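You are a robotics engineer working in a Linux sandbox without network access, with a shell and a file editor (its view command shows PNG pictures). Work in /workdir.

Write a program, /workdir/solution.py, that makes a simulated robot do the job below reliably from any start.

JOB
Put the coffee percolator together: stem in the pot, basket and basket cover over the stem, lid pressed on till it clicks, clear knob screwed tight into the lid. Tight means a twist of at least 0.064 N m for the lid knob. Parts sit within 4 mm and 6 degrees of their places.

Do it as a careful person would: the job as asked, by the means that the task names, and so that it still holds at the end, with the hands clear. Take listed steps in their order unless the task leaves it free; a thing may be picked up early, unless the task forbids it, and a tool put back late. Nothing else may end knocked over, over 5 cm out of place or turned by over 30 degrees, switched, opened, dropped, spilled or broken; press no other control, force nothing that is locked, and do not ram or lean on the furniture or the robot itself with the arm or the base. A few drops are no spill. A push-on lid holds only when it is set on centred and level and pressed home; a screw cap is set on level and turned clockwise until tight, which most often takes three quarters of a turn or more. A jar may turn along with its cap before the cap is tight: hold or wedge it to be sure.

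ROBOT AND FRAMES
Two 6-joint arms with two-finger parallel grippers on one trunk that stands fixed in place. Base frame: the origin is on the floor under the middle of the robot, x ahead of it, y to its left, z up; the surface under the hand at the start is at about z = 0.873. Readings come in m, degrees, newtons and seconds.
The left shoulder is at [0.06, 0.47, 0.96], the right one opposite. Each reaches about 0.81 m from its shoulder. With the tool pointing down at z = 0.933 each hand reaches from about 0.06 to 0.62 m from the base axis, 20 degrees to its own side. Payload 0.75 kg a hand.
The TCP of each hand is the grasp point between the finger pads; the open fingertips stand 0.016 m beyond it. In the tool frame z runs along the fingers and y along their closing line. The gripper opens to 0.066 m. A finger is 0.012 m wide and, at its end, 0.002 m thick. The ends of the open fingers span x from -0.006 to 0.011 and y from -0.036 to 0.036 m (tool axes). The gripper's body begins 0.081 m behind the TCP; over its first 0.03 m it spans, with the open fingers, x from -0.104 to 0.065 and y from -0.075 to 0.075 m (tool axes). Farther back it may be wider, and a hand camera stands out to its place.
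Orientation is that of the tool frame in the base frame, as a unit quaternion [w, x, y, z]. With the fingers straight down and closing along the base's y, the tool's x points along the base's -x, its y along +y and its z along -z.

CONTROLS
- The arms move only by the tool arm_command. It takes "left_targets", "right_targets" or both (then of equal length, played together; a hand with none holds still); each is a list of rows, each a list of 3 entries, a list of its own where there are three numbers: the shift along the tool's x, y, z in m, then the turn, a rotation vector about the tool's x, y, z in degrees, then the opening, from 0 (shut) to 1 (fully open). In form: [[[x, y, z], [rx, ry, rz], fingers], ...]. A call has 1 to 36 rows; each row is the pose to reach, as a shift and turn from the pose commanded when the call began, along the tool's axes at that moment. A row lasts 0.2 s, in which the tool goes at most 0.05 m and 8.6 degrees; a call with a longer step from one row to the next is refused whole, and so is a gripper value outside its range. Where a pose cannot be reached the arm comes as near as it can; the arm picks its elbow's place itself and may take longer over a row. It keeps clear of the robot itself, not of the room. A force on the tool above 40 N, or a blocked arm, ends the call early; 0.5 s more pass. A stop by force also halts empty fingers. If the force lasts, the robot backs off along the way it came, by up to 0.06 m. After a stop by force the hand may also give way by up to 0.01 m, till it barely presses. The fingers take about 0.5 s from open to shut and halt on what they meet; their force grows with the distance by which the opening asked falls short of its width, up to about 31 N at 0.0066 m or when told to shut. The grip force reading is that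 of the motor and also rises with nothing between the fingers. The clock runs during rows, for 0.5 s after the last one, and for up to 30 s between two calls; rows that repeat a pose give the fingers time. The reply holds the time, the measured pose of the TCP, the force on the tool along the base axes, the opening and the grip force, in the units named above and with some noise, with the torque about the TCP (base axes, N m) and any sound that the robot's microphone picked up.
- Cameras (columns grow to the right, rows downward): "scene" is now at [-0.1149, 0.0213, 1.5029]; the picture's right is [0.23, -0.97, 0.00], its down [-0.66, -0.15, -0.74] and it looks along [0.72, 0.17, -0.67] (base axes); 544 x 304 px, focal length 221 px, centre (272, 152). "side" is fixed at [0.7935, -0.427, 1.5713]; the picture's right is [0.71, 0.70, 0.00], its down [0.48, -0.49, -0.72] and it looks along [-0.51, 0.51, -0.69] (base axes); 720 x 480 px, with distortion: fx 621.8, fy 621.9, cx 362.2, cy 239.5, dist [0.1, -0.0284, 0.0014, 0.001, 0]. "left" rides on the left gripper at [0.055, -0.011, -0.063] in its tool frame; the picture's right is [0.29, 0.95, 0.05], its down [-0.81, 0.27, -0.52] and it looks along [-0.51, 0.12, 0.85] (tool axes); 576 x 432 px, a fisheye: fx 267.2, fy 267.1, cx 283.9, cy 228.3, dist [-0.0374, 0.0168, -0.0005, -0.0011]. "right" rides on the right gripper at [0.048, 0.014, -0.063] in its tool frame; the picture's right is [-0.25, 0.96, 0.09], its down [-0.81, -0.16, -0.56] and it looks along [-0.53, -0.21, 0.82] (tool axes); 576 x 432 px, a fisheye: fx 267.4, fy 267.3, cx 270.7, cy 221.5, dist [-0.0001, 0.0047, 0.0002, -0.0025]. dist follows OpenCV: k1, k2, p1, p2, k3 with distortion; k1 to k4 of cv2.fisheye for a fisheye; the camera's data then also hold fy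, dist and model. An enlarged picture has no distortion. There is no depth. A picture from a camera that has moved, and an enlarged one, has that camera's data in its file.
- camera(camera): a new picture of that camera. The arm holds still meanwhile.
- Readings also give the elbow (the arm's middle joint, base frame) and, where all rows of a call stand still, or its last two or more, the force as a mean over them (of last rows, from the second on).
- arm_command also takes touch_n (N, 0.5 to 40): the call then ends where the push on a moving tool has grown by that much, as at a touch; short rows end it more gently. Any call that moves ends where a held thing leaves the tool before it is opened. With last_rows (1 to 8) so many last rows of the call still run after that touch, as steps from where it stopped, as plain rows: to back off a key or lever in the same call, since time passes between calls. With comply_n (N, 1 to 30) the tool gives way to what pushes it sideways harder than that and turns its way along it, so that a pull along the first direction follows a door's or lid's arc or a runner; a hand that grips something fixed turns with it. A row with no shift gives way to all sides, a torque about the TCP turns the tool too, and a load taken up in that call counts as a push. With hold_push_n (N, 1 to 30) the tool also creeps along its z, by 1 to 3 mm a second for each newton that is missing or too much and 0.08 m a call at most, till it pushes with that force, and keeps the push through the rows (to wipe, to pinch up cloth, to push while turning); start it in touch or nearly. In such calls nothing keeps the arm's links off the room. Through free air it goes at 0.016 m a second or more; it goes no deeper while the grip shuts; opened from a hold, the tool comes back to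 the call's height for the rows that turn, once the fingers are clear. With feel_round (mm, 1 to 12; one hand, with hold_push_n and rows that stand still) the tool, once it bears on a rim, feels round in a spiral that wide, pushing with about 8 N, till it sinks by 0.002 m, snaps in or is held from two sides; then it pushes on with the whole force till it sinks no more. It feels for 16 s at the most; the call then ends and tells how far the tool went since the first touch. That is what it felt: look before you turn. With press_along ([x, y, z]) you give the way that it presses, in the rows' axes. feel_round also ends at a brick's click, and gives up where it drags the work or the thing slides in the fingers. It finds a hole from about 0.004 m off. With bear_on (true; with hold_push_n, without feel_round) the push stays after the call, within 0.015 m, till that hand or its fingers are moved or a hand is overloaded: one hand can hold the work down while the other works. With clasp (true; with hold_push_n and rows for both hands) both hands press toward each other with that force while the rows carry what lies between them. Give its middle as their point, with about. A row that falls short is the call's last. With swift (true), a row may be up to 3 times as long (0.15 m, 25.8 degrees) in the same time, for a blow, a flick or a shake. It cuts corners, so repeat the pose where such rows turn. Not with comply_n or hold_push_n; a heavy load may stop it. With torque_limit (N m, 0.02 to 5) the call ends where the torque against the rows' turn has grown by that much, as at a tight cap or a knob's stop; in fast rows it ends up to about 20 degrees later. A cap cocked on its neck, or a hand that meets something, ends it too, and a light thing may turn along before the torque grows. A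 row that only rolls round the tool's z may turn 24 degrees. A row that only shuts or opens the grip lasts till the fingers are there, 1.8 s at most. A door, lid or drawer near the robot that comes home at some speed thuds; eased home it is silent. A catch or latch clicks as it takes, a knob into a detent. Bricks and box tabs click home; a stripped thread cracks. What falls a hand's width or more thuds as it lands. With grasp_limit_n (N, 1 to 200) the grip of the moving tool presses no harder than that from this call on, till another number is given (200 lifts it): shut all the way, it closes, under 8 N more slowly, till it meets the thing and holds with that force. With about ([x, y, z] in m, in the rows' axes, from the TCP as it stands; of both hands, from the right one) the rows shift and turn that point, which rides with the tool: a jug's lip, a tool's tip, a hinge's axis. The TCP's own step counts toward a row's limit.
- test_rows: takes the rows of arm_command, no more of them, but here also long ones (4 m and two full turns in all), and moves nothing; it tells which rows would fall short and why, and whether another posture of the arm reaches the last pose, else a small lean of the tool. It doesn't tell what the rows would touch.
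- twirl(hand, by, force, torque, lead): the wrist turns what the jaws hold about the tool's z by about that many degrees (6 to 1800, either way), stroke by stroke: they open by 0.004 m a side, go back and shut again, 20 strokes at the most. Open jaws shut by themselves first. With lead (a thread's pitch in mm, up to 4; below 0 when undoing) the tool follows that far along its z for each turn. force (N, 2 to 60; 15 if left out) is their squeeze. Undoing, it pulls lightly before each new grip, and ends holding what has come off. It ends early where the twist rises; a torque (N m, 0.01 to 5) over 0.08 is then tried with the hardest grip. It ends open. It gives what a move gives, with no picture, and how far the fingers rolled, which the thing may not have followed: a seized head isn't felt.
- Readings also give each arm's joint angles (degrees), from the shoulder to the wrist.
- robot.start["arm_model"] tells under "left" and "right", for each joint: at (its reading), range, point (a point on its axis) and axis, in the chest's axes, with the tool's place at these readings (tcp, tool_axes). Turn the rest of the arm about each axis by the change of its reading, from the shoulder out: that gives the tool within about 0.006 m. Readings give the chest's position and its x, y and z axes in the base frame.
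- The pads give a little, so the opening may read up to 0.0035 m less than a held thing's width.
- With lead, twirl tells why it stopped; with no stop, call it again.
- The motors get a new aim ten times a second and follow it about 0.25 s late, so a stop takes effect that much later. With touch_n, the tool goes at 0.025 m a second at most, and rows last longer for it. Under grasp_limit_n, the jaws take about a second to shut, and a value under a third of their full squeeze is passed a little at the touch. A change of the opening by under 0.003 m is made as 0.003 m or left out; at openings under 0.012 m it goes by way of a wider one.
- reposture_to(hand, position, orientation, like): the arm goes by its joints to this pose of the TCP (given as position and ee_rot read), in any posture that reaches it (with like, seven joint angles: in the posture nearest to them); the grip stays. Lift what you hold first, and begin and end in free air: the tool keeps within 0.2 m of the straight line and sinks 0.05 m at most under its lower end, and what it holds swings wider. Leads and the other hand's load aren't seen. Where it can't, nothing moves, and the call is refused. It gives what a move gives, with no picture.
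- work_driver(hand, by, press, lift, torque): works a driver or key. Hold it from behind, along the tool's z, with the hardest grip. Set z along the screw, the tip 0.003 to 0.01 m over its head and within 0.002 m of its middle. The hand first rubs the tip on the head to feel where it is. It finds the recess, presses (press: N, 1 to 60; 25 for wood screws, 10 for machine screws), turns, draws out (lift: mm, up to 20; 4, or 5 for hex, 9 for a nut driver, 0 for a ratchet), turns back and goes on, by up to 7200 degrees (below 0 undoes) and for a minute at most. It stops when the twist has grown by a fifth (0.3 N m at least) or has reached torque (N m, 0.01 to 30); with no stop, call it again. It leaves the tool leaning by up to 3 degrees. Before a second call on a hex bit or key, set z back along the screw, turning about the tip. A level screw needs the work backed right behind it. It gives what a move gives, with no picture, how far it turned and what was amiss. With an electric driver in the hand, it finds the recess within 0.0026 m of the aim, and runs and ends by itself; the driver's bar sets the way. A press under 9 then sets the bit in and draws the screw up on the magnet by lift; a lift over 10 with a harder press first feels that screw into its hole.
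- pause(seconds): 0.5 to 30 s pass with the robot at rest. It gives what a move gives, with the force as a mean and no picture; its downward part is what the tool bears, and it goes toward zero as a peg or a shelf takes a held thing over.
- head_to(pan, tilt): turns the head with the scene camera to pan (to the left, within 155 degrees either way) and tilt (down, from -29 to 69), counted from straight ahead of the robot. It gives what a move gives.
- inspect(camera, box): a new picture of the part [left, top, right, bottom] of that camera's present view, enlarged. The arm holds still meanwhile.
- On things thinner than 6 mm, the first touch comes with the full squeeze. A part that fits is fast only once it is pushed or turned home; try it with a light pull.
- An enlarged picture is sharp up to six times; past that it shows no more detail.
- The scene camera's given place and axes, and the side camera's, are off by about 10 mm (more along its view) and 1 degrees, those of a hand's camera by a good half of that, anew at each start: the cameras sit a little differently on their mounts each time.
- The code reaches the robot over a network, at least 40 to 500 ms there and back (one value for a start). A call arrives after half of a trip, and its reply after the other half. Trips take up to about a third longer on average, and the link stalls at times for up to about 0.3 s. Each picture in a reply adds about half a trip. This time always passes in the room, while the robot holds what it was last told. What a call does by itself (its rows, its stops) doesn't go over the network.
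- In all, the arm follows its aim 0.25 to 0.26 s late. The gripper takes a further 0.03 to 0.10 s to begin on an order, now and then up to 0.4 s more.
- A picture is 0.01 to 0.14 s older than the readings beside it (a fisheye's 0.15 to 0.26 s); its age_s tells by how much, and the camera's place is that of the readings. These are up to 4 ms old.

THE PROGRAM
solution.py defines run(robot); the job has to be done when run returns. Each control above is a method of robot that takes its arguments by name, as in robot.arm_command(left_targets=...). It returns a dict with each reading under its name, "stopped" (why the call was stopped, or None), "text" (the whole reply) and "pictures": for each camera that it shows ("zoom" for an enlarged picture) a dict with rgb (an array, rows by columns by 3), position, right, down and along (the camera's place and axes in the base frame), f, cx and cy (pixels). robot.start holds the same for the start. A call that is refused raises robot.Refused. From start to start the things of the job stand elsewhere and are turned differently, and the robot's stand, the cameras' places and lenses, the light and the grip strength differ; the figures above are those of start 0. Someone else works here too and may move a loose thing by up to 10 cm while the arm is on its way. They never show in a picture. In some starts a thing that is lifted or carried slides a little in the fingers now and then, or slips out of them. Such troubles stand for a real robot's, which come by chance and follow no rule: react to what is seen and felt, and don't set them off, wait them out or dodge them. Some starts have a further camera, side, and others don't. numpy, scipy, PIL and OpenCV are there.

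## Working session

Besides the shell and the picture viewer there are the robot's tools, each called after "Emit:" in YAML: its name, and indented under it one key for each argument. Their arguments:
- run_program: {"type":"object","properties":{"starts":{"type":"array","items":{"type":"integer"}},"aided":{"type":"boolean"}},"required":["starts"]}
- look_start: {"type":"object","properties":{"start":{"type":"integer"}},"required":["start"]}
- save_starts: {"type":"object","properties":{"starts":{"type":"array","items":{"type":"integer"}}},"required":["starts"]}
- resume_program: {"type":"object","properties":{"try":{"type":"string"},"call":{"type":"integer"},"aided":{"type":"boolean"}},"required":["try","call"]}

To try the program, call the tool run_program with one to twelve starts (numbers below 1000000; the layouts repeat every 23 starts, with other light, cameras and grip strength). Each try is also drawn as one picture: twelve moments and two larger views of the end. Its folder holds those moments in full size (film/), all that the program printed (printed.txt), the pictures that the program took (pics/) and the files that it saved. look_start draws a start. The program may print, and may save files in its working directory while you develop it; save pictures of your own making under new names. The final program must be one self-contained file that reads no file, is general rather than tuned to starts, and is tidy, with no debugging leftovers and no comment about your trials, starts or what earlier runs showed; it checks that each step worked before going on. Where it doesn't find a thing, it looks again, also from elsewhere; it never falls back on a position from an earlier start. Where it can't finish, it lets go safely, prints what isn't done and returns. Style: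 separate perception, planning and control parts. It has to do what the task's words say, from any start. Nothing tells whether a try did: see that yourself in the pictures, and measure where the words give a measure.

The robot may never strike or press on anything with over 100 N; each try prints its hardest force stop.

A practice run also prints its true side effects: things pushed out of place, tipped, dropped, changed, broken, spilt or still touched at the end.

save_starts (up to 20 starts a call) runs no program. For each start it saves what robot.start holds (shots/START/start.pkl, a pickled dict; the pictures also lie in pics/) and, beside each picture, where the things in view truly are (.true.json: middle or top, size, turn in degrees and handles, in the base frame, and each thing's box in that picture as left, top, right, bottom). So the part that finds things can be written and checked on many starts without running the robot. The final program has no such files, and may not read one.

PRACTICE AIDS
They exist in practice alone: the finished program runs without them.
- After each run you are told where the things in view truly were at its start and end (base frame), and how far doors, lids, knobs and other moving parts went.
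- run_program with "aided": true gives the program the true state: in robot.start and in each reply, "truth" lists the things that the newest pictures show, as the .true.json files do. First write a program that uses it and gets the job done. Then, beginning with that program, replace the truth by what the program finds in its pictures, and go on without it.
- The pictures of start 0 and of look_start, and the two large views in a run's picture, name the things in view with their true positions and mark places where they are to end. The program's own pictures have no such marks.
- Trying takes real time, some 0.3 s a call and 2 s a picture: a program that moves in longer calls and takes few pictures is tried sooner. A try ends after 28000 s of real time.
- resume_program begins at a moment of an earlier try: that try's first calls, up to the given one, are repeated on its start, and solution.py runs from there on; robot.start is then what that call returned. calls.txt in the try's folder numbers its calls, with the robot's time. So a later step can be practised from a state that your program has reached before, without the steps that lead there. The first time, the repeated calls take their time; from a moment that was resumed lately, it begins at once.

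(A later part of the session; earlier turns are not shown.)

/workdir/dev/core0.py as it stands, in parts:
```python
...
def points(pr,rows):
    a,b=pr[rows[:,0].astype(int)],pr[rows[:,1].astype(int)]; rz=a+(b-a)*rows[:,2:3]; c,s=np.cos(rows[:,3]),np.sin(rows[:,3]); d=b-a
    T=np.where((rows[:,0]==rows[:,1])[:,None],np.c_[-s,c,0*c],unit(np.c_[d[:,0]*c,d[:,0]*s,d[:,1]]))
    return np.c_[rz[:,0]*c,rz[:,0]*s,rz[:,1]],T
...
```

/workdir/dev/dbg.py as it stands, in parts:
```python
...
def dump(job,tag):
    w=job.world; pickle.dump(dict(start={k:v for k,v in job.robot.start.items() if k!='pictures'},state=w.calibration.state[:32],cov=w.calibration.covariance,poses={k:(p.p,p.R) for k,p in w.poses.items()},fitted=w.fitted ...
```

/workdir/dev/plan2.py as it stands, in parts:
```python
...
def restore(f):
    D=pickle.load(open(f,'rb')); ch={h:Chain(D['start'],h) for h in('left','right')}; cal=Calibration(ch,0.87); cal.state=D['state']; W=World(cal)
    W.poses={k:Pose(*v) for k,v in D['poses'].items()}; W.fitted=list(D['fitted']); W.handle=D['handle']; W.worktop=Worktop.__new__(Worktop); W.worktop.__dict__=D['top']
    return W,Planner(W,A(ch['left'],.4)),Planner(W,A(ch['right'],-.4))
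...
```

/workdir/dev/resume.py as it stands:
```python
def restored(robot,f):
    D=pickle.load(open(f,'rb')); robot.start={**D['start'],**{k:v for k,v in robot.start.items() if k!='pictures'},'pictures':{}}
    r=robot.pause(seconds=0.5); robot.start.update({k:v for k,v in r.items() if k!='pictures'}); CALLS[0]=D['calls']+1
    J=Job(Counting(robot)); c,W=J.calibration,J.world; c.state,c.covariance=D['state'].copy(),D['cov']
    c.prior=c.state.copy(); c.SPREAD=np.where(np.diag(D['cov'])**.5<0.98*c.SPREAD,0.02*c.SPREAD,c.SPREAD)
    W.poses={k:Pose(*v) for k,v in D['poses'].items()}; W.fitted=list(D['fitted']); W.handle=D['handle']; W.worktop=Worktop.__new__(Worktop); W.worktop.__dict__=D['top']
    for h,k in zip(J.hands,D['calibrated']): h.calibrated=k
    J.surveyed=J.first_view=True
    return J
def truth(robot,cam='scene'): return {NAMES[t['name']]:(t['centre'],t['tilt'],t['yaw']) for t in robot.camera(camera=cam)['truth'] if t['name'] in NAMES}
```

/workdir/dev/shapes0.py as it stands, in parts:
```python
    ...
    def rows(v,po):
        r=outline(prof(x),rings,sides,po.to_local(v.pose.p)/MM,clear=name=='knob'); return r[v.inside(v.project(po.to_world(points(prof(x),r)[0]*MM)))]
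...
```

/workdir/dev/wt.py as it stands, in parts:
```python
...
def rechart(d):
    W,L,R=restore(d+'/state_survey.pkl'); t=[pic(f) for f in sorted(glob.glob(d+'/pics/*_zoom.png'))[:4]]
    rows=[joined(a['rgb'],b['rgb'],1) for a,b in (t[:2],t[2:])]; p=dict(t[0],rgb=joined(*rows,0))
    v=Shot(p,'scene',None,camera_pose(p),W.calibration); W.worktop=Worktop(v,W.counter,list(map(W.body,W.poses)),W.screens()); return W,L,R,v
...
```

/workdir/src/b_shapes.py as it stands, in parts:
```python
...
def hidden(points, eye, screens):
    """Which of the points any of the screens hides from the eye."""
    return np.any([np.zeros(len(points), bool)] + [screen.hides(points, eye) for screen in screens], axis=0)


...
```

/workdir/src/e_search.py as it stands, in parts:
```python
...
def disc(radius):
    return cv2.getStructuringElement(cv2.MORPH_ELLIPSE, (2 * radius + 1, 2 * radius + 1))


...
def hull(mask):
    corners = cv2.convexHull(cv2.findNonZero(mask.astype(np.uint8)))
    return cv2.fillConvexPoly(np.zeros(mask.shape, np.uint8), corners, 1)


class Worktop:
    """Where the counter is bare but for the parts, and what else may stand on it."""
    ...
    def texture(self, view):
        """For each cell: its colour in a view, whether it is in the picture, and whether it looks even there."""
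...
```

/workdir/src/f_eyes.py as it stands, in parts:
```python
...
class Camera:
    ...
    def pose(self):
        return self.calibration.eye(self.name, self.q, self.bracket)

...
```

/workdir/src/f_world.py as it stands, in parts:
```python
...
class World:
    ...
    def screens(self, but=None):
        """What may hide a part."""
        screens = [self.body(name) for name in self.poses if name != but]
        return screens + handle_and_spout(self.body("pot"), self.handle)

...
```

View /workdir/view/m.png

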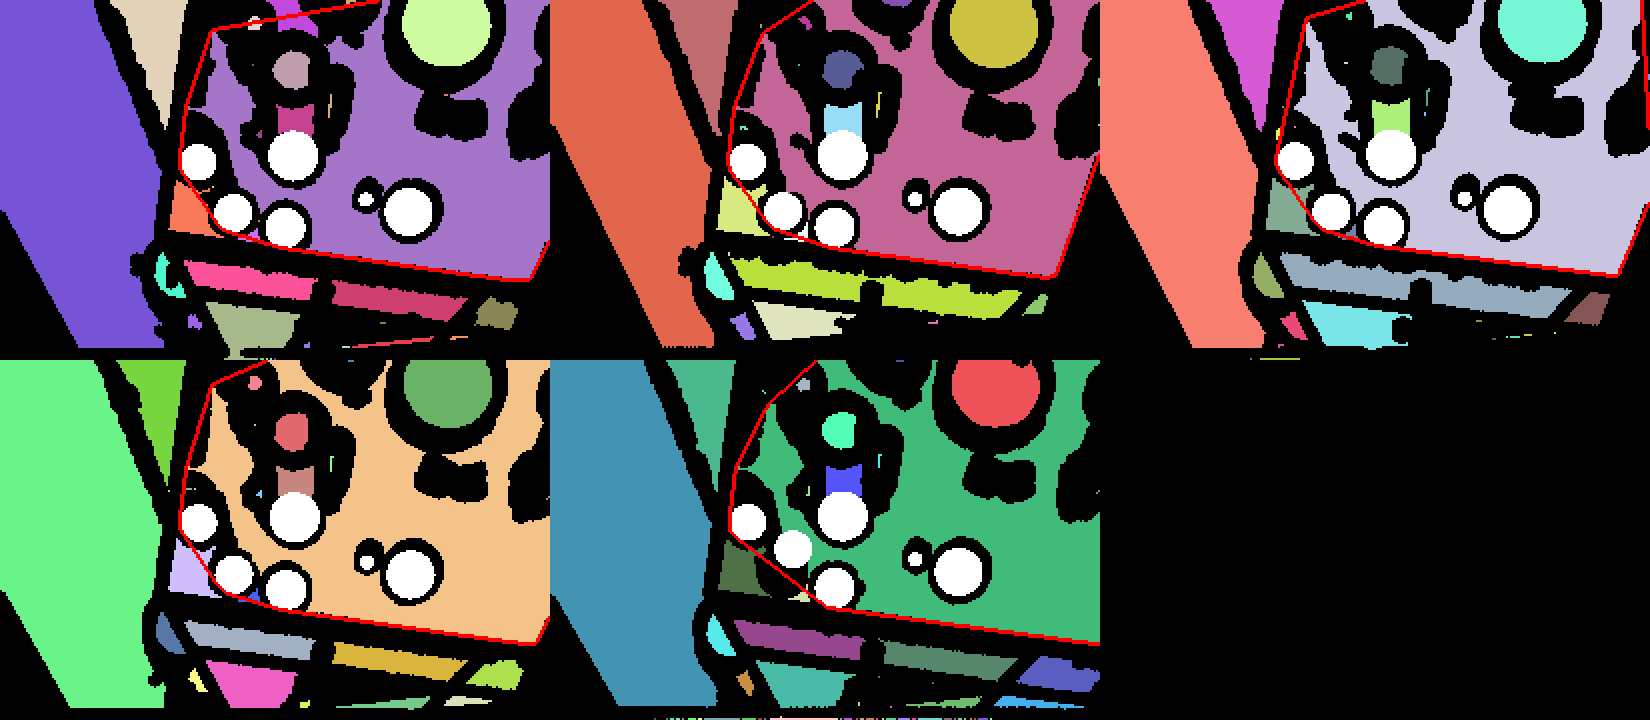

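```bash
cd /workdir/dev; cat > r227.py <<'E'
from wt import *
ROWS=[]
def plain(self, view, apart):
    colours, _, even = self.texture(view)
    labels = cv2.connectedComponents(cv2.erode(even.astype(np.uint8), disc(2)))[1]
    beside = (labels > 0) & (apart > 0) & (apart < 0.03)
    main = labels == np.bincount(labels[beside]).argmax()
    H=hull(main | (apart < 0)) > 0
    votes = np.bincount(labels[beside & H],minlength=labels.max()+1)
    allv = np.bincount(labels[beside],minlength=labels.max()+1)
    tone = np.median(colours[main], axis=0)
    for l in np.flatnonzero(allv>8):
        m=labels==l
        if m.sum()==main.sum() or m.sum()<60: continue
        c=np.median(colours[m], axis=0); sh=c - tone
        d=cv2.distanceTransform((~m).astype(np.uint8),cv2.DIST_L2,5)[main]
        sl=c-np.median(colours[main][d<d.min()+12],axis=0)
        P=self.points[m.ravel()]
        hid=hidden(P,view.pose.p,CUR['W'].screens()).mean() if 'W' in CUR else -1
        ROWS.append((CUR['d'],int(m.sum()),int(allv[l]),int(votes[l]),np.ptp(sh),sh.mean(),np.ptp(sl),sl.mean(),hid,P.mean(0)[:2]))
    return old(self,view,apart)
old=Worktop.plain; Worktop.plain=plain; CUR={}
for f in sorted(glob.glob('/workdir/runs/0[3-6]*/state_survey.pkl')):
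    d=f[:-17]; CUR['d']=d.split('/')[-1]
    try:
        CUR['W']=restore(f)[0]; rechart(d)
    except Exception as e: print(CUR['d'],'skip',type(e).__name__)
pickle.dump(ROWS,open('/tmp/rows.pkl','wb'))
print(len({r[0] for r in ROWS}))
for r in sorted(ROWS,key=lambda r:r[4]):
    if r[8]<0.5: print('%s size %d beside %d votes %d  glob %.3f %.2f  loc %.3f %.2f hid %.2f'%r[:9],r[9])
E
time python3 r227.py | tail -120
```

```text
143
059_start207 size 157 beside 70 votes 1  glob 0.016 -0.17  loc 0.006 -0.06 hid 0.00 [0.375 0.338]
056_start177 size 750 beside 30 votes 30  glob 0.021 -0.28  loc 0.002 -0.05 hid 0.00 [0.641 0.359]
030_start32 size 580 beside 77 votes 77  glob 0.021 -0.44  loc 0.013 -0.04 hid 0.00 [0.543 0.286]
030_start104 size 128 beside 35 votes 21  glob 0.022 -0.33  loc 0.009 -0.19 hid 0.00 [0.51  0.281]
054_start162 size 125 beside 74 votes 1  glob 0.025 -0.23  loc 0.005 0.03 hid 0.00 [0.395 0.305]
054_start162 size 275 beside 19 votes 19  glob 0.025 -0.30  loc 0.009 -0.12 hid 0.00 [0.6   0.187]
056_start162 size 109 beside 63 votes 0  glob 0.027 -0.22  loc 0.011 0.04 hid 0.00 [0.396 0.306]
056_start175 size 197 beside 104 votes 3  glob 0.032 -0.31  loc 0.009 -0.05 hid 0.00 [0.283 0.369]
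037_start130 size 433 beside 142 votes 85  glob 0.033 -0.16  loc 0.007 -0.04 hid 0.00 [0.404 0.247]
054_start167 size 321 beside 18 votes 18  glob 0.034 -0.34  loc 0.006 -0.11 hid 0.00 [0.596 0.358]
065_start204 size 456 beside 155 votes 46  glob 0.034 -0.17  loc 0.007 -0.05 hid 0.00 [0.435 0.215]
046_start145 size 94 beside 71 votes 0  glob 0.034 -0.12  loc 0.006 -0.06 hid 0.00 [0.344 0.341]
059_start204 size 457 beside 150 votes 45  glob 0.034 -0.17  loc 0.007 -0.05 hid 0.00 [0.435 0.216]
037_start138 size 173 beside 74 votes 0  glob 0.034 -0.21  loc 0.009 -0.04 hid 0.00 [0.375 0.34 ]
047_start161 size 155 beside 68 votes 0  glob 0.034 -0.20  loc 0.010 -0.08 hid 0.00 [0.373 0.339]
050_start139 size 95 beside 57 votes 0  glob 0.037 -0.21  loc 0.002 0.05 hid 0.00 [0.393 0.308]
046_start139 size 98 beside 55 votes 0  glob 0.037 -0.21  loc 0.005 0.05 hid 0.00 [0.393 0.309]
037_start136 size 9724 beside 522 votes 355  glob 0.039 0.34  loc 0.082 0.37 hid 0.00 [ 0.474 -0.23 ]
056_start178 size 4302 beside 526 votes 501  glob 0.040 -0.19  loc 0.031 -0.10 hid 0.00 [0.51 0.32]
054_start164 size 81 beside 65 votes 0  glob 0.041 -0.25  loc 0.013 -0.01 hid 0.00 [0.395 0.259]
046_start143 size 531 beside 74 votes 74  glob 0.041 -0.24  loc 0.018 -0.05 hid 0.00 [0.57  0.295]
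037_start137 size 278 beside 87 votes 0  glob 0.041 -0.38  loc 0.023 -0.12 hid 0.00 [0.451 0.279]
056_start181 size 469 beside 154 votes 49  glob 0.043 -0.23  loc 0.037 -0.04 hid 0.00 [0.439 0.221]
047_start158 size 471 beside 150 votes 52  glob 0.044 -0.25  loc 0.023 -0.04 hid 0.00 [0.438 0.218]
047_start152 size 161 beside 94 votes 0  glob 0.045 -0.19  loc 0.003 -0.02 hid 0.00 [0.279 0.371]
050_start152 size 164 beside 94 votes 0  glob 0.046 -0.19  loc 0.008 -0.02 hid 0.00 [0.279 0.371]
031_start45 size 266 beside 69 votes 0  glob 0.048 -0.29  loc 0.020 -0.11 hid 0.00 [0.453 0.284]
068_start230 size 152 beside 62 votes 0  glob 0.049 -0.37  loc 0.008 -0.07 hid 0.00 [0.375 0.339]
030_start45 size 265 beside 69 votes 0  glob 0.049 -0.29  loc 0.020 -0.11 hid 0.00 [0.452 0.284]
030_start40 size 4473 beside 536 votes 508  glob 0.053 -0.23  loc 0.033 0.10 hid 0.00 [0.517 0.319]
066_start196 size 126 beside 30 votes 13  glob 0.054 -0.36  loc 0.029 -0.15 hid 0.00 [0.507 0.286]
068_start224 size 205 beside 92 votes 3  glob 0.054 -0.29  loc 0.013 -0.00 hid 0.00 [0.282 0.423]
032_start115 size 147 beside 68 votes 1  glob 0.055 -0.25  loc 0.007 -0.05 hid 0.00 [0.37  0.333]
068_start231 size 793 beside 454 votes 445  glob 0.056 -0.25  loc 0.020 -0.09 hid 0.00 [0.463 0.169]
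047_start156 size 185 beside 100 votes 0  glob 0.057 -0.28  loc 0.005 -0.12 hid 0.00 [0.341 0.32 ]
065_start196 size 139 beside 35 votes 19  glob 0.059 -0.37  loc 0.029 -0.15 hid 0.00 [0.509 0.285]
068_start221 size 95 beside 68 votes 0  glob 0.059 -0.19  loc 0.011 -0.07 hid 0.00 [0.251 0.363]
047_start155 size 186 beside 89 votes 2  glob 0.060 -0.21  loc 0.009 0.02 hid 0.00 [0.28  0.422]
056_start178 size 165 beside 68 votes 0  glob 0.062 -0.25  loc 0.032 -0.25 hid 0.00 [0.28  0.425]
037_start135 size 412 beside 121 votes 13  glob 0.062 -0.19  loc 0.018 -0.05 hid 0.00 [0.433 0.218]
059_start196 size 140 beside 34 votes 19  glob 0.063 -0.37  loc 0.026 -0.15 hid 0.00 [0.509 0.285]
050_start155 size 187 beside 88 votes 2  glob 0.065 -0.21  loc 0.009 0.01 hid 0.00 [0.28  0.422]
068_start231 size 105 beside 69 votes 0  glob 0.066 -0.35  loc 0.034 -0.19 hid 0.00 [0.397 0.308]
066_start202 size 221 beside 122 votes 0  glob 0.067 -0.42  loc 0.020 -0.11 hid 0.00 [0.343 0.321]
054_start173 size 143 beside 27 votes 15  glob 0.067 -0.23  loc 0.085 -0.13 hid 0.00 [0.51  0.284]
032_start116 size 117 beside 63 votes 1  glob 0.068 -0.46  loc 0.013 0.10 hid 0.00 [0.398 0.309]
065_start202 size 222 beside 120 votes 0  glob 0.068 -0.42  loc 0.022 -0.11 hid 0.00 [0.342 0.321]
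037_start129 size 199 beside 110 votes 0  glob 0.069 -0.26  loc 0.013 -0.12 hid 0.00 [0.281 0.369]
059_start202 size 214 beside 118 votes 0  glob 0.069 -0.42  loc 0.023 -0.11 hid 0.00 [0.343 0.322]
033_start121 size 262 beside 15 votes 15  glob 0.070 -0.36  loc 0.005 -0.09 hid 0.00 [0.596 0.359]
032_start121 size 277 beside 19 votes 19  glob 0.070 -0.37  loc 0.005 -0.10 hid 0.00 [0.595 0.359]
059_start206 size 281 beside 82 votes 0  glob 0.071 -0.19  loc 0.038 -0.06 hid 0.00 [0.45  0.278]
056_start179 size 215 beside 131 votes 0  glob 0.071 -0.34  loc 0.019 -0.12 hid 0.00 [0.342 0.318]
068_start225 size 206 beside 119 votes 2  glob 0.072 -0.50  loc 0.027 -0.15 hid 0.00 [0.346 0.323]
065_start206 size 279 beside 83 votes 0  glob 0.072 -0.20  loc 0.038 -0.06 hid 0.00 [0.45  0.278]
066_start206 size 279 beside 80 votes 0  glob 0.072 -0.20  loc 0.038 -0.06 hid 0.00 [0.45  0.278]
032_start118 size 79 beside 60 votes 0  glob 0.073 -0.41  loc 0.004 -0.04 hid 0.00 [0.395 0.258]
059_start201 size 205 beside 92 votes 7  glob 0.075 -0.23  loc 0.007 0.04 hid 0.00 [0.285 0.423]
030_start44 size 12090 beside 501 votes 320  glob 0.077 0.41  loc 0.089 0.41 hid 0.00 [ 0.504 -0.244]
047_start159 size 9900 beside 517 votes 322  glob 0.080 0.26  loc 0.008 0.19 hid 0.00 [ 0.495 -0.214]
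047_start160 size 246 beside 69 votes 0  glob 0.081 -0.28  loc 0.023 -0.09 hid 0.00 [0.451 0.281]
065_start201 size 209 beside 95 votes 6  glob 0.084 -0.23  loc 0.009 0.04 hid 0.00 [0.283 0.423]
037_start132 size 4570 beside 599 votes 565  glob 0.084 -0.23  loc 0.030 -0.07 hid 0.00 [0.51  0.319]
066_start201 size 210 beside 94 votes 6  glob 0.085 -0.23  loc 0.008 0.04 hid 0.00 [0.283 0.424]
030_start40 size 191 beside 81 votes 0  glob 0.087 -0.40  loc 0.036 -0.28 hid 0.00 [0.284 0.426]
068_start229 size 302 beside 95 votes 0  glob 0.090 -0.27  loc 0.042 -0.08 hid 0.00 [0.453 0.281]
068_start222 size 462 beside 157 votes 99  glob 0.093 -0.19  loc 0.016 -0.05 hid 0.00 [0.407 0.248]
056_start176 size 471 beside 170 votes 104  glob 0.095 -0.26  loc 0.017 -0.04 hid 0.00 [0.406 0.247]
047_start153 size 476 beside 162 votes 100  glob 0.109 -0.28  loc 0.040 -0.06 hid 0.00 [0.404 0.245]
037_start130 size 8331 beside 32 votes 0  glob 0.110 -0.63  loc 0.088 -0.43 hid 0.00 [0.499 0.468]
059_start198 size 194 beside 104 votes 4  glob 0.116 -0.30  loc 0.057 -0.05 hid 0.00 [0.281 0.371]
068_start229 size 64 beside 62 votes 37  glob 0.118 -0.19  loc 0.060 -0.01 hid 0.00 [0.38  0.175]
056_start183 size 272 beside 85 votes 0  glob 0.119 -0.35  loc 0.042 -0.11 hid 0.00 [0.449 0.281]
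037_start133 size 173 beside 101 votes 0  glob 0.120 -0.44  loc 0.032 -0.12 hid 0.00 [0.341 0.321]
047_start153 size 5948 beside 12 votes 0  glob 0.144 -0.81  loc 0.078 -0.52 hid 0.00 [0.542 0.462]
068_start227 size 425 beside 65 votes 15  glob 0.148 -0.26  loc 0.042 -0.07 hid 0.00 [0.436 0.217]
037_start132 size 210 beside 95 votes 0  glob 0.163 -0.37  loc 0.048 -0.28 hid 0.00 [0.28  0.425]
056_start176 size 6942 beside 11 votes 0  glob 0.201 -0.95  loc 0.130 -0.63 hid 0.00 [0.519 0.466]
068_start222 size 7177 beside 14 votes 0  glob 0.216 -0.80  loc 0.141 -0.55 hid 0.00 [0.514 0.466]
065_start199 size 475 beside 175 votes 108  glob 0.241 -0.31  loc 0.020 -0.08 hid 0.00 [0.408 0.248]
059_start199 size 476 beside 176 votes 108  glob 0.241 -0.31  loc 0.022 -0.08 hid 0.00 [0.409 0.248]
065_start199 size 7283 beside 9 votes 0  glob 0.293 -0.98  loc 0.091 -0.67 hid 0.00 [0.5   0.471]
real	1m8.439s
user	1m47.942s
sys	0m8.526s
```

```bash
cd /workdir; grep -l "" runs/0[3-6]*/log.txt | wc -l; grep -hE "TROUBLE" runs/0[3-6]*/log.txt | sed 's/^\[[^]]*\] //' | sort | uniq -c | sort -rn | head -40; grep -E "TROUBLE the pot" runs/0[3-6]*/log.txt | cut -c1-150 | head -30; grep -n "first_view\|overview" src/*.py dev/dbg.py dev/resume.py
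```

```text
156
     36 TROUBLE the basket is not where it was expected
     35 TROUBLE the knob is not where it was expected
     32 TROUBLE the stem is not where it was expected
     30 TROUBLE there is no way to take the stem
     19 TROUBLE the pot is not where it was expected
     12 TROUBLE the left arm has no clear way
     11 TROUBLE the cover is not where it was expected
      9 TROUBLE the lid cannot be found
      8 TROUBLE the lid is not where it was expected
      6 TROUBLE let fall basket
      5 TROUBLE the left arm was stopped: stopped in row 5 (left hand): the held thing left the tool; the commanded pose is now the measured one
      4 TROUBLE the left arm was stopped: stopped in row 6 (left hand): the held thing left the tool; the commanded pose is now the measured one
      4 TROUBLE the fingers do not get round the knob
      4 TROUBLE let fall lid
      4 TROUBLE dropped
      3 TROUBLE let fall cover
      3 TROUBLE dropped stem 1
      2 TROUBLE the stem cannot be brought to the pot as it is held
      2 TROUBLE the knob neither comes tight nor comes off
      2 TROUBLE the knob does not go down to its seat
      2 TROUBLE the fingers have not got hold of the basket
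      2 TROUBLE the fingers do not get round the pot
      2 TROUBLE the fingers do not get round the basket
      2 TROUBLE let fall stem
      2 TROUBLE dropped stem 0
      1 TROUBLE the stem cannot be found
      1 TROUBLE the right arm was stopped: stopped in row 5 (right hand): the held thing left the tool; the commanded pose is now the measured one
      1 TROUBLE the right arm was stopped: stopped in row 18 (right hand): the held thing left the tool; the commanded pose is now the measured one
      1 TROUBLE the right arm was stopped: stopped in row 11 (right hand): the held thing left the tool; the commanded pose is now the measured one
      1 TROUBLE the left arm was stopped: stopped in row 9 (left hand): the held thing left the tool; the commanded pose is now the measured one
      1 TROUBLE the left arm was stopped: stopped in row 36 (left hand): the held thing left the tool; the commanded pose is now the measured one
      1 TROUBLE the left arm was stopped: stopped in row 18 (left hand): the held thing left the tool; the commanded pose is now the measured one
      1 TROUBLE the left arm was stopped: stopped in row 16 (left hand): the held thing left the tool; the commanded pose is now the measured one
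      1 TROUBLE the left arm was stopped: stopped in row 15 (left hand): the held thing left the tool; the commanded pose is now the measured one
      1 TROUBLE the knob cannot be found
      1 TROUBLE the fingers have not got hold of the pot
      1 TROUBLE the fingers do not get round the stem
      1 TROUBLE the basket has slipped
runs/030_start42/log.txt:[40 88s] TROUBLE the pot is not where it was expected
runs/030_start45/log.txt:[46 124s] TROUBLE the pot is not where it was expected
runs/030_start97/log.txt:[76 231s] TROUBLE the pot is not where it was expected
runs/032_start116/log.txt:[39 105s] TROUBLE the pot is not where it was expected
runs/032_start119/log.txt:[50 130s] TROUBLE the pot is not where it was expected
runs/032_start119/log.txt:[72 326s] TROUBLE the pot is not where it was expected
runs/032_start120/log.txt:[42 117s] TROUBLE the pot is not where it was expected
runs/037_start129/log.txt:[39 106s] TROUBLE the pot is not where it was expected
runs/037_start134/log.txt:[39 93s] TROUBLE the pot is not where it was expected
runs/046_start143/log.txt:[61 162s] TROUBLE the pot is not where it was expected
runs/047_start151/log.txt:[67 180s] TROUBLE the pot is not where it was expected
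runs/050_start140/log.txt:[90 218s] TROUBLE the pot is not where it was expected
runs/054_start162/log.txt:[101 201s] TROUBLE the pot is not where it was expected
runs/054_start162/log.txt:[109 219s] TROUBLE the pot is not where it was expected
runs/054_start162/log.txt:[117 236s] TROUBLE the pot is not where it was expected
runs/054_start162/log.txt:[125 253s] TROUBLE the pot is not where it was expected
runs/054_start162/log.txt:[133 271s] TROUBLE the pot is not where it was expected
runs/054_start162/log.txt:[141 288s] TROUBLE the pot is not where it was expected
runs/059_start198/log.txt:[203 371s] TROUBLE the pot is not where it was expected
src/f_eyes.py:77:    def overview(self):
src/m_crew.py:15:        self.first_view, self.sought = None, []
src/m_crew.py:36:        if not self.first_view:
src/m_crew.py:52:            view, found = self.head.overview(), {}
src/m_crew.py:64:        self.first_view = view
src/m_crew.py:69:        world, view = self.world, self.first_view
src/m_crew.py:78:        world, view = self.world, self.head.overview()
src/m_crew.py:129:        yield self.head.overview(), [], self.middle(), 0.45
src/n_job.py:194:                if self.first_view:
dev/resume.py:8:    J.surveyed=J.first_view=True
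```

```bash
cd /workdir; cat src/k_hand.py; cat dev/dbg.py dev/resume.py dev/t_full.py dev/t_res.py dev/brief.sh
```

```text
# ---------------------------------------------------------------------------
# Control: going places and looking
# ---------------------------------------------------------------------------

class Scout:
    """An arm with its camera: goes places and looks at parts."""

    def __init__(self, robot, world, arm):
        self.world, self.arm, self.calibration = world, arm, world.calibration
        self.camera = Camera(robot, arm.side, world.calibration, arm)
        self.planner = Planner(world, arm)
        self.rest = self.planner.rest
        self.load, self.held, self.calibrated = None, None, False

    def go(self, goals):
        """Goes to the first of the goals that there is a clear way to; tells whether there was one."""
        arm = self.arm
        pilot = self.planner.pilot(max(arm.gap, arm.opening), self.held)
        route = next(filter(None, (pilot.route(arm.tool, goal) for goal in goals)), None)
        if route:
            arm.follow([arm.joints_for(pose) for pose in route], 0.02 if self.held else 0.035)
        return bool(route)

    def travel(self, *goals):
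        if not self.go(goals):
            raise Trouble(f"the {self.arm.side} arm has no clear way")

    def parked(self):
        return norm(self.arm.tool.p - self.rest.p) < 0.04

    def park(self):
        if not self.parked():
            turned = [Pose(self.rest.p, turn(UP * angle) @ self.arm.tool.R) for angle in (0, 0.7, -0.7, 1.5, -1.5)]
            self.travel(*(turned if self.held else [self.rest]))

    def face(self, target, but, earlier=(), distances=(0.2, 0.25, 0.3)):
        """Goes to where the camera shows a point, if there is such a place; tells whether there is."""
        views = self.planner.viewpoints(self.camera.mount, target, distances, self.world.neighbours(but), earlier)
        there = not self.load and self.go(itertools.islice(views, 6))
        if there and self.arm.opening < FULL_GAP:
            self.arm.grip(FULL_GAP)
        return there

    def own_screens(self, but=None):
        """What of the hand and its load may hide a part."""
        tool = self.arm.tool
        fingers = [Block(tool.to_world(corners), 1.5 * MM) for corners in finger_corners(self.arm.gap)]
        return fingers + ([Body(self.held.shape, tool @ self.held.pose)] if self.load not in (None, but) else [])

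    def screens(self, but):
        return self.own_screens(but) + self.world.screens(but)

    def shows(self, name):
        """Whether the middle of a part is in open view."""
        eye, body = self.camera.pose, self.world.body(name)
        middle = body.at(body.shape.pivot)
        return (angle_between(eye.axis, middle - eye.p) < 33 * DEG
                and not hidden(middle[None], eye.p, self.screens(name))[0])

    def sight(self, name, reach, pose=None, tilt=3 * DEG):
        """Takes a picture of where a part should be; returns it with the sighting, or with None."""
        guess = Body(self.world.shape(name), pose or self.world.poses[name])
        shot, screens = self.camera.look([guess], 0.7 * reach), self.screens(name)
        sighting = locate(shot, guess, screens, reach, tilt)
        return shot, sighting if sighting.sure() else None

    def check_place(self, name, reach=0.015):
        """Looks at a part from here, and returns how far it is from where it was believed to be.

        If it does not show, it is missing, unless it has just been seen unmoved from elsewhere.
        """
        world, believed = self.world, self.world.poses[name]
        sighting = self.sight(world.landmark(name)[0], reach)[1]
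        if sighting and angle_between(sighting.pose.axis, believed.axis) < 10 * DEG:
            world.note(name, sighting)
        elif name != world.unmoved:
            raise Missing(name)
        world.unmoved = None
        return norm(world.poses[name].p - believed.p)

    def examine(self, name, place, tilts, reach):
        """Takes a picture of a part that may rest within reach of a place; returns it with the sighting."""
        guesses = [Body(self.world.shape(name), rest.shifted(place)) for rest in self.world.rests(name, tilts)]
        shot, screens = self.camera.look(guesses, reach), self.screens(name)
        sightings = [locate(shot, guess, screens, reach, 5 * DEG) for guess in guesses]
        least = min(0.35, 0.7 * max(one.shown for one in sightings))
        return shot, max((one for one in sightings if one.shown >= least), key=Sighting.merit)

    def identify(self, name, lead, tilts):
        """Goes for a close look at a place on the counter; returns the sighting if that part is there."""
        earlier = []
        while len(earlier) < 4 and self.face(lead, name, earlier):
            shot, sighting = self.examine(name, self.world.standing(lead).p, tilts, 0.016)
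            if not sighting.unmistakable():
                return None
            if name == "basket" and sighting.pose.axis[2] < 0.5:
                sighting = right_way_round(shot, sighting, self.screens(name))
            if sighting:
                return sighting
            earlier.append(self.arm.q)
        return None

    def calibrate(self, views):
        """Calibrates camera and arm on the fingers, and on the standing parts as seen from several sides."""
        world, calibration, earlier = self.world, self.calibration, []
        for gap in (0.03, FULL_GAP):
            self.arm.grip(gap)
            self.camera.calibrate_mount()
        names = [name for name in ["pot", *world.loose()] if world.stands(world.poses[name]) and name != "knob"]
        names.sort(key=lambda name: self.planner.reach(world.poses[name].p))
        near = [name for name in names if self.planner.reach(world.poses[name].p) < 0.75] or names[:1]
        for name in set(names) - set(calibration.marks):
            calibration.add_mark(name, world.poses[name].p, known=True)
        for first in itertools.islice(itertools.cycle(near), views):
            if not self.face(world.body(first).middle, first, earlier, (0.22, 0.28)):
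                continue
            earlier.append(self.arm.q)
            for name in [first] + [name for name in names if name != first and self.shows(name)][:2]:
                self.calibrate_on(name)
        calibration.marks.clear()
        self.calibrated = True

    def calibrate_on(self, name):
        """Adds a picture of a standing part to the calibration; a wider one if the first does not show it."""
        doubt = self.camera.doubt(self.world.poses[name].p)
        for reach in sorted({np.clip(3.5 * doubt, 0.015, 0.05), 0.05}):
            shot, sighting = self.sight(name, reach)
            if sighting and sighting.shown > 0.55 and likeness(shot, sighting, self.screens(name)) > 1:
                self.calibration.add_standing(name, shot, sighting)
                self.world.adopt_marks()
                return
import pickle,os,time
NAMES={'percolator pot':'pot','percolator stem':'stem','percolator basket':'basket','basket cover':'cover','percolator lid':'lid','lid knob':'knob'}
np.set_printoptions(precision=1,suppress=True,linewidth=200)
NP=[0]; LOG=open('log.txt','w'); CALLS=[0]; NOW=[0]
def log(*a): print(f'[{CALLS[0]} {NOW[0]:.0f}s]',*a,file=LOG,flush=True)
def snap(v,bodies,screens,tag):
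    k=min(1.5,1400/v.rgb.shape[1]); im=cv2.resize(np.ascontiguousarray(v.rgb[...,::-1]),None,fx=k,fy=k,interpolation=cv2.INTER_CUBIC)
    for b in bodies:
        P,T,_=v.open_outline(b,screens)
        if len(P)==0: continue
        u,n=v.trace(P,T); w=v.match(u,n,1.2)[1]; u=(u+.5)*k-.5
        for i,x in enumerate(u): cv2.circle(im,tuple(np.rint(x*16).astype(int)),12,(0,0,255) if w[i]<0.4 else (0,255,255),-1,cv2.LINE_AA,4)
    NP[0]+=1; cv2.imwrite(f'v{NP[0]:03d}_{tag}.jpg',im)
class Counting:
    def __init__(s,r): s._r=r
    def __getattr__(s,k):
        f=getattr(s._r,k)
        if k in('start','Refused'): return f
        def g(**a):
            CALLS[0]+=1; r=f(**a); NOW[0]=r.get('time',NOW[0])
            if r.get('heard') or r.get('stopped'): log('!!',r.get('heard'),r.get('stopped'))
            return r
        return g
def keep(v,tag,**more):
    pickle.dump(dict(png=cv2.imencode('.png',v.rgb)[1],f=v.focal,c=v.centre+.5,p=v.pose.p,R=v.pose.R,**more),open(f'v{NP[0]:03d}_{tag}.pkl','wb'))
def flat(b): return ('block',b.planes) if isinstance(b,Block) else (nameof(b.shape),b.shape.scale,b.pose.p,b.pose.R)
def nameof(shape): return next(k for k in SHAPES if SHAPES[k].drawing[0] is shape.drawing[0])
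_locate,_find=locate,find; DEPTH=[0]
def locate(view,guess,screens,reach,*a,**k):
    g=_locate(view,guess,screens,reach,*a,**k)
    if isinstance(guess.shape,Fingers): log('  fingers %.2f'%g.score)
    elif not DEPTH[0]:
        n=nameof(guess.shape); snap(view,[g],screens,n); keep(view,n,guess=flat(guess),screens=[flat(s) for s in screens],reach=reach); h=g.shape.pivot
        log(f'  v{NP[0]} {n} sc {g.score:.2f} sh {g.shown:.2f} lk {likeness(view,g,screens):.2f} r{reach/MM:.0f} d',(g.at(h)-guess.at(h))/MM,'tilt',g.pose.axis[:2]/DEG)
    return g
def find(view,shape,rests,middle,reach,screens,depth):
    DEPTH[0]+=1; g=_find(view,shape,rests,middle,reach,screens,depth); DEPTH[0]-=1; n=nameof(shape)
    if view.camera!='scene' or not g or n=='knob' or CALLS[0]>12: snap(view,[g] if g else [],screens,'find_'+n)
    if view.camera!='scene' or not g or CALLS[0]>12: keep(view,'find_'+n,name=n,scale=shape.scale,middle=middle,reach=reach,screens=[flat(s) for s in screens])
    log(f'  v{NP[0]} find {n} {view.camera} rests {len(rests)}',g and f'lk {likeness(view,g,screens):.2f} {g.pose.p/MM} {g.pose.axis[2]:.2f}')
    return g
def trace(cls,*names):
    for n in names:
        def make(f,n=n):
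            def g(s,*a,**k):
                log(n.upper(),getattr(getattr(s,'arm',None),'side',''),*[x if isinstance(x,(str,int,float)) else x/MM for x in a if isinstance(x,(str,int,np.ndarray)) and np.ndim(x)<2])
                try: return f(s,*a,**k)
                except Trouble as e:
                    if not getattr(e,'seen',0): e.seen=1; log('TROUBLE',e)
                    raise
            return g
        if hasattr(cls,n): setattr(cls,n,make(getattr(cls,n)))
def dump(job,tag):
    w=job.world; pickle.dump(dict(start={k:v for k,v in job.robot.start.items() if k!='pictures'},state=w.calibration.state[:32],cov=w.calibration.covariance,poses={k:(p.p,p.R) for k,p in w.poses.items()},fitted=w.fitted,handle=w.handle,top=w.worktop.__dict__,calls=CALLS[0],side=job.worker.arm.side,calibrated=[h.calibrated for h in(job.worker,job.helper)]),open(f'state_{tag}.pkl','wb'))
def restored(robot,f):
    D=pickle.load(open(f,'rb')); robot.start={**D['start'],**{k:v for k,v in robot.start.items() if k!='pictures'},'pictures':{}}
    r=robot.pause(seconds=0.5); robot.start.update({k:v for k,v in r.items() if k!='pictures'}); CALLS[0]=D['calls']+1
    J=Job(Counting(robot)); c,W=J.calibration,J.world; c.state,c.covariance=D['state'].copy(),D['cov']
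    c.prior=c.state.copy(); c.SPREAD=np.where(np.diag(D['cov'])**.5<0.98*c.SPREAD,0.02*c.SPREAD,c.SPREAD)
    W.poses={k:Pose(*v) for k,v in D['poses'].items()}; W.fitted=list(D['fitted']); W.handle=D['handle']; W.worktop=Worktop.__new__(Worktop); W.worktop.__dict__=D['top']
    for h,k in zip(J.hands,D['calibrated']): h.calibrated=k
    J.surveyed=J.first_view=True
    return J
def truth(robot,cam='scene'): return {NAMES[t['name']]:(t['centre'],t['tilt'],t['yaw']) for t in robot.camera(camera=cam)['truth'] if t['name'] in NAMES}
trace(Scout,'calibrate','face'); trace(Job,'survey','seek','seek_in_pot','relocate','recover','put_aside')
trace(Hand,'turn_over','take','set_down','draw_pot','set_in','let_go','seated','turn_knob','press_home','give_up_load')
def after(cls,n,fn):
    f=getattr(cls,n)
    def g(s,*a,**k):
        r=f(s,*a,**k); fn(s,r,*a); return r
    setattr(cls,n,g)
def pit(h): return round(np.arctan2(-h.pose.axis[0],-h.pose.axis[2])/DEG)
after(Arm,'settle',lambda s,r,*a:log('  settle',r/MM))
after(Hand,'take',lambda s,r,n,h,*y:log('  took gap %.1f pitch %d'%(s.arm.gap/MM,pit(h)),'q',s.arm.q/DEG))
after(Hand,'lower',lambda s,r,e,d:log('  lower',r,'miss',s.arm.miss(e.shifted(-UP*d),s.held.pose.p)[:3]/MM,'depth %.1f'%(d/MM),'q',s.arm.q/DEG))
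after(Hand,'aim_for',lambda s,r,n,y:log('  aim',(r-s.world.poses['pot'].p)/MM,'potz %.1f'%((s.world.poses['pot'].p[2]-s.world.counter)/MM)))
after(Hand,'turn_knob',lambda s,r,t,f:log('  twists',r,len(t),[round(x*100) for x in t[-16:]]))
after(Hand,'seated',lambda s,r,n:log('  seated',n,r))
after(Scout,'face',lambda s,r,*a:r or log('  face False'))
after(Job,'survey',lambda s,r:dump(s,'survey'))
LAST=[0]; after(Camera,'look',lambda s,r,*a:LAST.__setitem__(0,r))
_examine=Scout.examine
def examine(s,name,place,tilts,reach):
    DEPTH[0]+=1; v,g=_examine(s,name,place,tilts,reach); DEPTH[0]-=1; S=s.screens(name)
    snap(v,[g] if g else [],S,'exam_'+name); keep(v,'exam_'+name,name=name,scale=s.calibration.scale,place=place,tilts=tilts,reach=reach,screens=[flat(x) for x in S])
    log(f'  v{NP[0]} examine {name}',g and f'sc {g.score:.2f} sh {g.shown:.2f} {g.middle/MM} tilt {angle_between(UP,g.pose.axis)/DEG:.0f} way {bearing(g.pose.axis)/DEG:.0f}'); return v,g
Scout.examine=examine
_step=Job.step
def step(s):
    if s.surveyed and not any(h.load for h in s.hands) and not s.upset: dump(s,'c%03d'%CALLS[0])
    try: _step(s)
    except Trouble as e:
        if not getattr(e,'seen',0): log('TROUBLE',e)
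        raise
Job.step=step
_run=run
def run(robot):
    _run(Counting(robot)); log('END')
def run(robot):
    t0,f,n=min([(119,'050_start142/state_c059','stem'),(224,'050_start145/state_c102','basket'),(218,'050_start152/state_c104','basket')],key=lambda c:abs(c[0]-robot.start['time']))
    J=restored(robot,f'/workdir/runs/{f}.pkl'); J.missing={n}; J.elusive={n}; J.moved=['pot']; log(f)
    st=J.step
    def step():
        st(); J.tight=n in J.world.fitted
    J.step=step; t=J.assemble(); J.leave(); log('END',t)
#!/bin/bash
# short digest of runs
for d in /workdir/runs/$1*; do echo "== $(basename $d) $(tail -1 $d/log.txt | cut -c1-60) $(tail -1 $d/printed.txt 2>/dev/null| cut -c1-100)"; grep -E "TROUBLE|!!|SEEK|RELOCATE|False|twists True" $d/log.txt | grep -vE "twists False|snap None|RELOCATE|TROUBLE.*was stopped|^.[23]. [0-9]*s. SEEK  knob" | cut -c1-130 | uniq -f2 | head -${2:-14}; done
```

```bash
cd /workdir; grep -n "TROUBLE the pot" -B22 -A14 runs/059_start198/log.txt | cut -c1-150; for f in runs/0[3-6]*/log.txt; do awk -v f=$f '/PRESS_HOME/{p=1} p&&/TROUBLE/{print f, $0}' $f; done | cut -c1-170 | awk '{k=$1; c[k]++; if(c[k]<=2)print}'
```

```text
120-[171 312s]   took gap 29.7 pitch 15 q [ 29.2  14.1 104.2  17.   56.7 -77.5]
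121-[173 314s]   v48 knob sc 0.63 sh 0.86 lk 1.52 r8 d [-1.2 -0.7 -0.1] tilt [ 0.4 -0.2]
122-[173 314s] SET_DOWN left [428.  356.  874.6]
123-[175 318s]   v49 knob sc 0.66 sh 0.86 lk 0.92 r8 d [-0.4 -0.3  0.3] tilt [-0.6  0. ]
124-[176 321s] LET_GO left
125-[179 324s]   v50 knob sc 0.76 sh 1.00 lk 0.69 r15 d [ 0.1  0.4 -0.1] tilt [0.3 0.6]
126-[179 324s] DRAW_POT left [404.  180.  874.6]
127-[179 324s] TAKE left pot
128-[181 332s]   v51 pot sc 0.86 sh 0.54 lk 1.38 r15 d [ 0.1 -0.   0.1] tilt [0.3 0.1]
129-[182 334s]   settle [-0.9  0.7  1.2]
130-[185 338s]   settle [-0.  -0.2 -0.8]
131-[187 340s]   took gap 2.9 pitch 15 q [38.6 24.2 66.1 -4.3 74.1 20.7]
132-[190 346s] LET_GO left
133-[193 349s]   v52 pot sc 0.89 sh 0.55 lk 1.45 r20 d [-1.3  1.3  0.4] tilt [0.2 0.1]
134-[193 349s] TAKE left lid
135-[195 356s]   v53 lid sc 0.89 sh 1.00 lk 1.54 r15 d [ 0.4 -0.1 -0.8] tilt [0.1 0.1]
136-[196 358s]   settle [-0.8  0.4 -1.9]
137-[197 360s]   settle [-0.5  0.7  0.2]
138-[199 362s]   took gap 35.3 pitch 20 q [ 59.3  39.6  60.1 -10.7  61.3  34.4]
139-[201 364s]   v54 lid sc 0.79 sh 0.82 lk 1.40 r8 d [ 0.7 -0.6  0.6] tilt [ 0.3 -0.3]
140-[201 364s] SET_IN left lid
141-[203 371s]   v55 pot sc 0.86 sh 0.12 lk 0.00 r15 d [ 3.6  2.9 -3.1] tilt [-0.3  0.4]
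142:[203 371s] TROUBLE the pot is not where it was expected
143-[203 371s] RECOVER 
144-[203 371s] SEEK  pot
145-[203 371s] SEEK_IN_POT  pot
146-[203 371s] FACE left [403.3 183.9 943. ] pot
147-[203 371s]   face False
148-[204 371s]   v56 find pot left rests 1 None
149-[209 377s]   v57 find pot scene rests 1 lk 1.19 [404.3 185.5 872.7] 1.00
150-[209 377s] SET_IN left lid
151-[211 383s]   v58 pot sc 0.92 sh 0.30 lk 0.00 r15 d [ 0.1 -0.3  0.6] tilt [ 0.1 -0.2]
152-[211 383s]   aim [  0.   0. 136.] potz 0.1
153-[212 383s]   v59 lid sc 0.84 sh 0.82 lk 1.44 r8 d [-0.   0.2  0.2] tilt [-0.5  0. ]
154-[214 387s]   v60 lid sc 0.81 sh 0.83 lk 1.42 r8 d [-0.2 -0.1  0.3] tilt [ 0.2 -0.1]
155-[217 392s]   settle [ 0.  -0.9  0. ]
156-[220 396s]   settle [-0.2  0.5  1.5]
runs/032_start126/log.txt [335 711s] TROUBLE the knob is not where it was expected
runs/032_start126/log.txt [477 1006s] TROUBLE the knob is not where it was expected
runs/033_start118/log.txt [240 482s] TROUBLE dropped
runs/037_start131/log.txt [190 326s] TROUBLE the left arm has no clear way
runs/037_start131/log.txt [192 330s] TROUBLE the left arm has no clear way
runs/037_start132/log.txt [305 647s] TROUBLE the knob is not where it was expected
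runs/037_start132/log.txt [330 720s] TROUBLE the knob is not where it was expected
runs/037_start138/log.txt [223 425s] TROUBLE the knob is not where it was expected
runs/046_start143/log.txt [239 515s] TROUBLE the fingers do not get round the knob
runs/046_start148/log.txt [200 450s] TROUBLE the knob is not where it was expected
runs/049_start151/log.txt [422 975s] TROUBLE the knob neither comes tight nor comes off
runs/049_start151/log.txt [457 1042s] TROUBLE the knob neither comes tight nor comes off
runs/050_start139/log.txt [241 536s] TROUBLE the knob is not where it was expected
runs/050_start139/log.txt [295 781s] TROUBLE the knob cannot be found
runs/056_start181/log.txt [255 518s] TROUBLE the fingers do not get round the knob
runs/056_start181/log.txt [321 615s] TROUBLE the knob does not go down to its seat
runs/059_start196/log.txt [214 473s] TROUBLE the knob is not where it was expected
runs/059_start204/log.txt [240 526s] TROUBLE the fingers do not get round the knob
runs/059_start205/log.txt [214 451s] TROUBLE the knob is not where it was expected
runs/068_start227/log.txt [236 500s] TROUBLE the fingers do not get round the knob
runs/068_start227/log.txt [332 642s] TROUBLE the knob does not go down to its seat
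```

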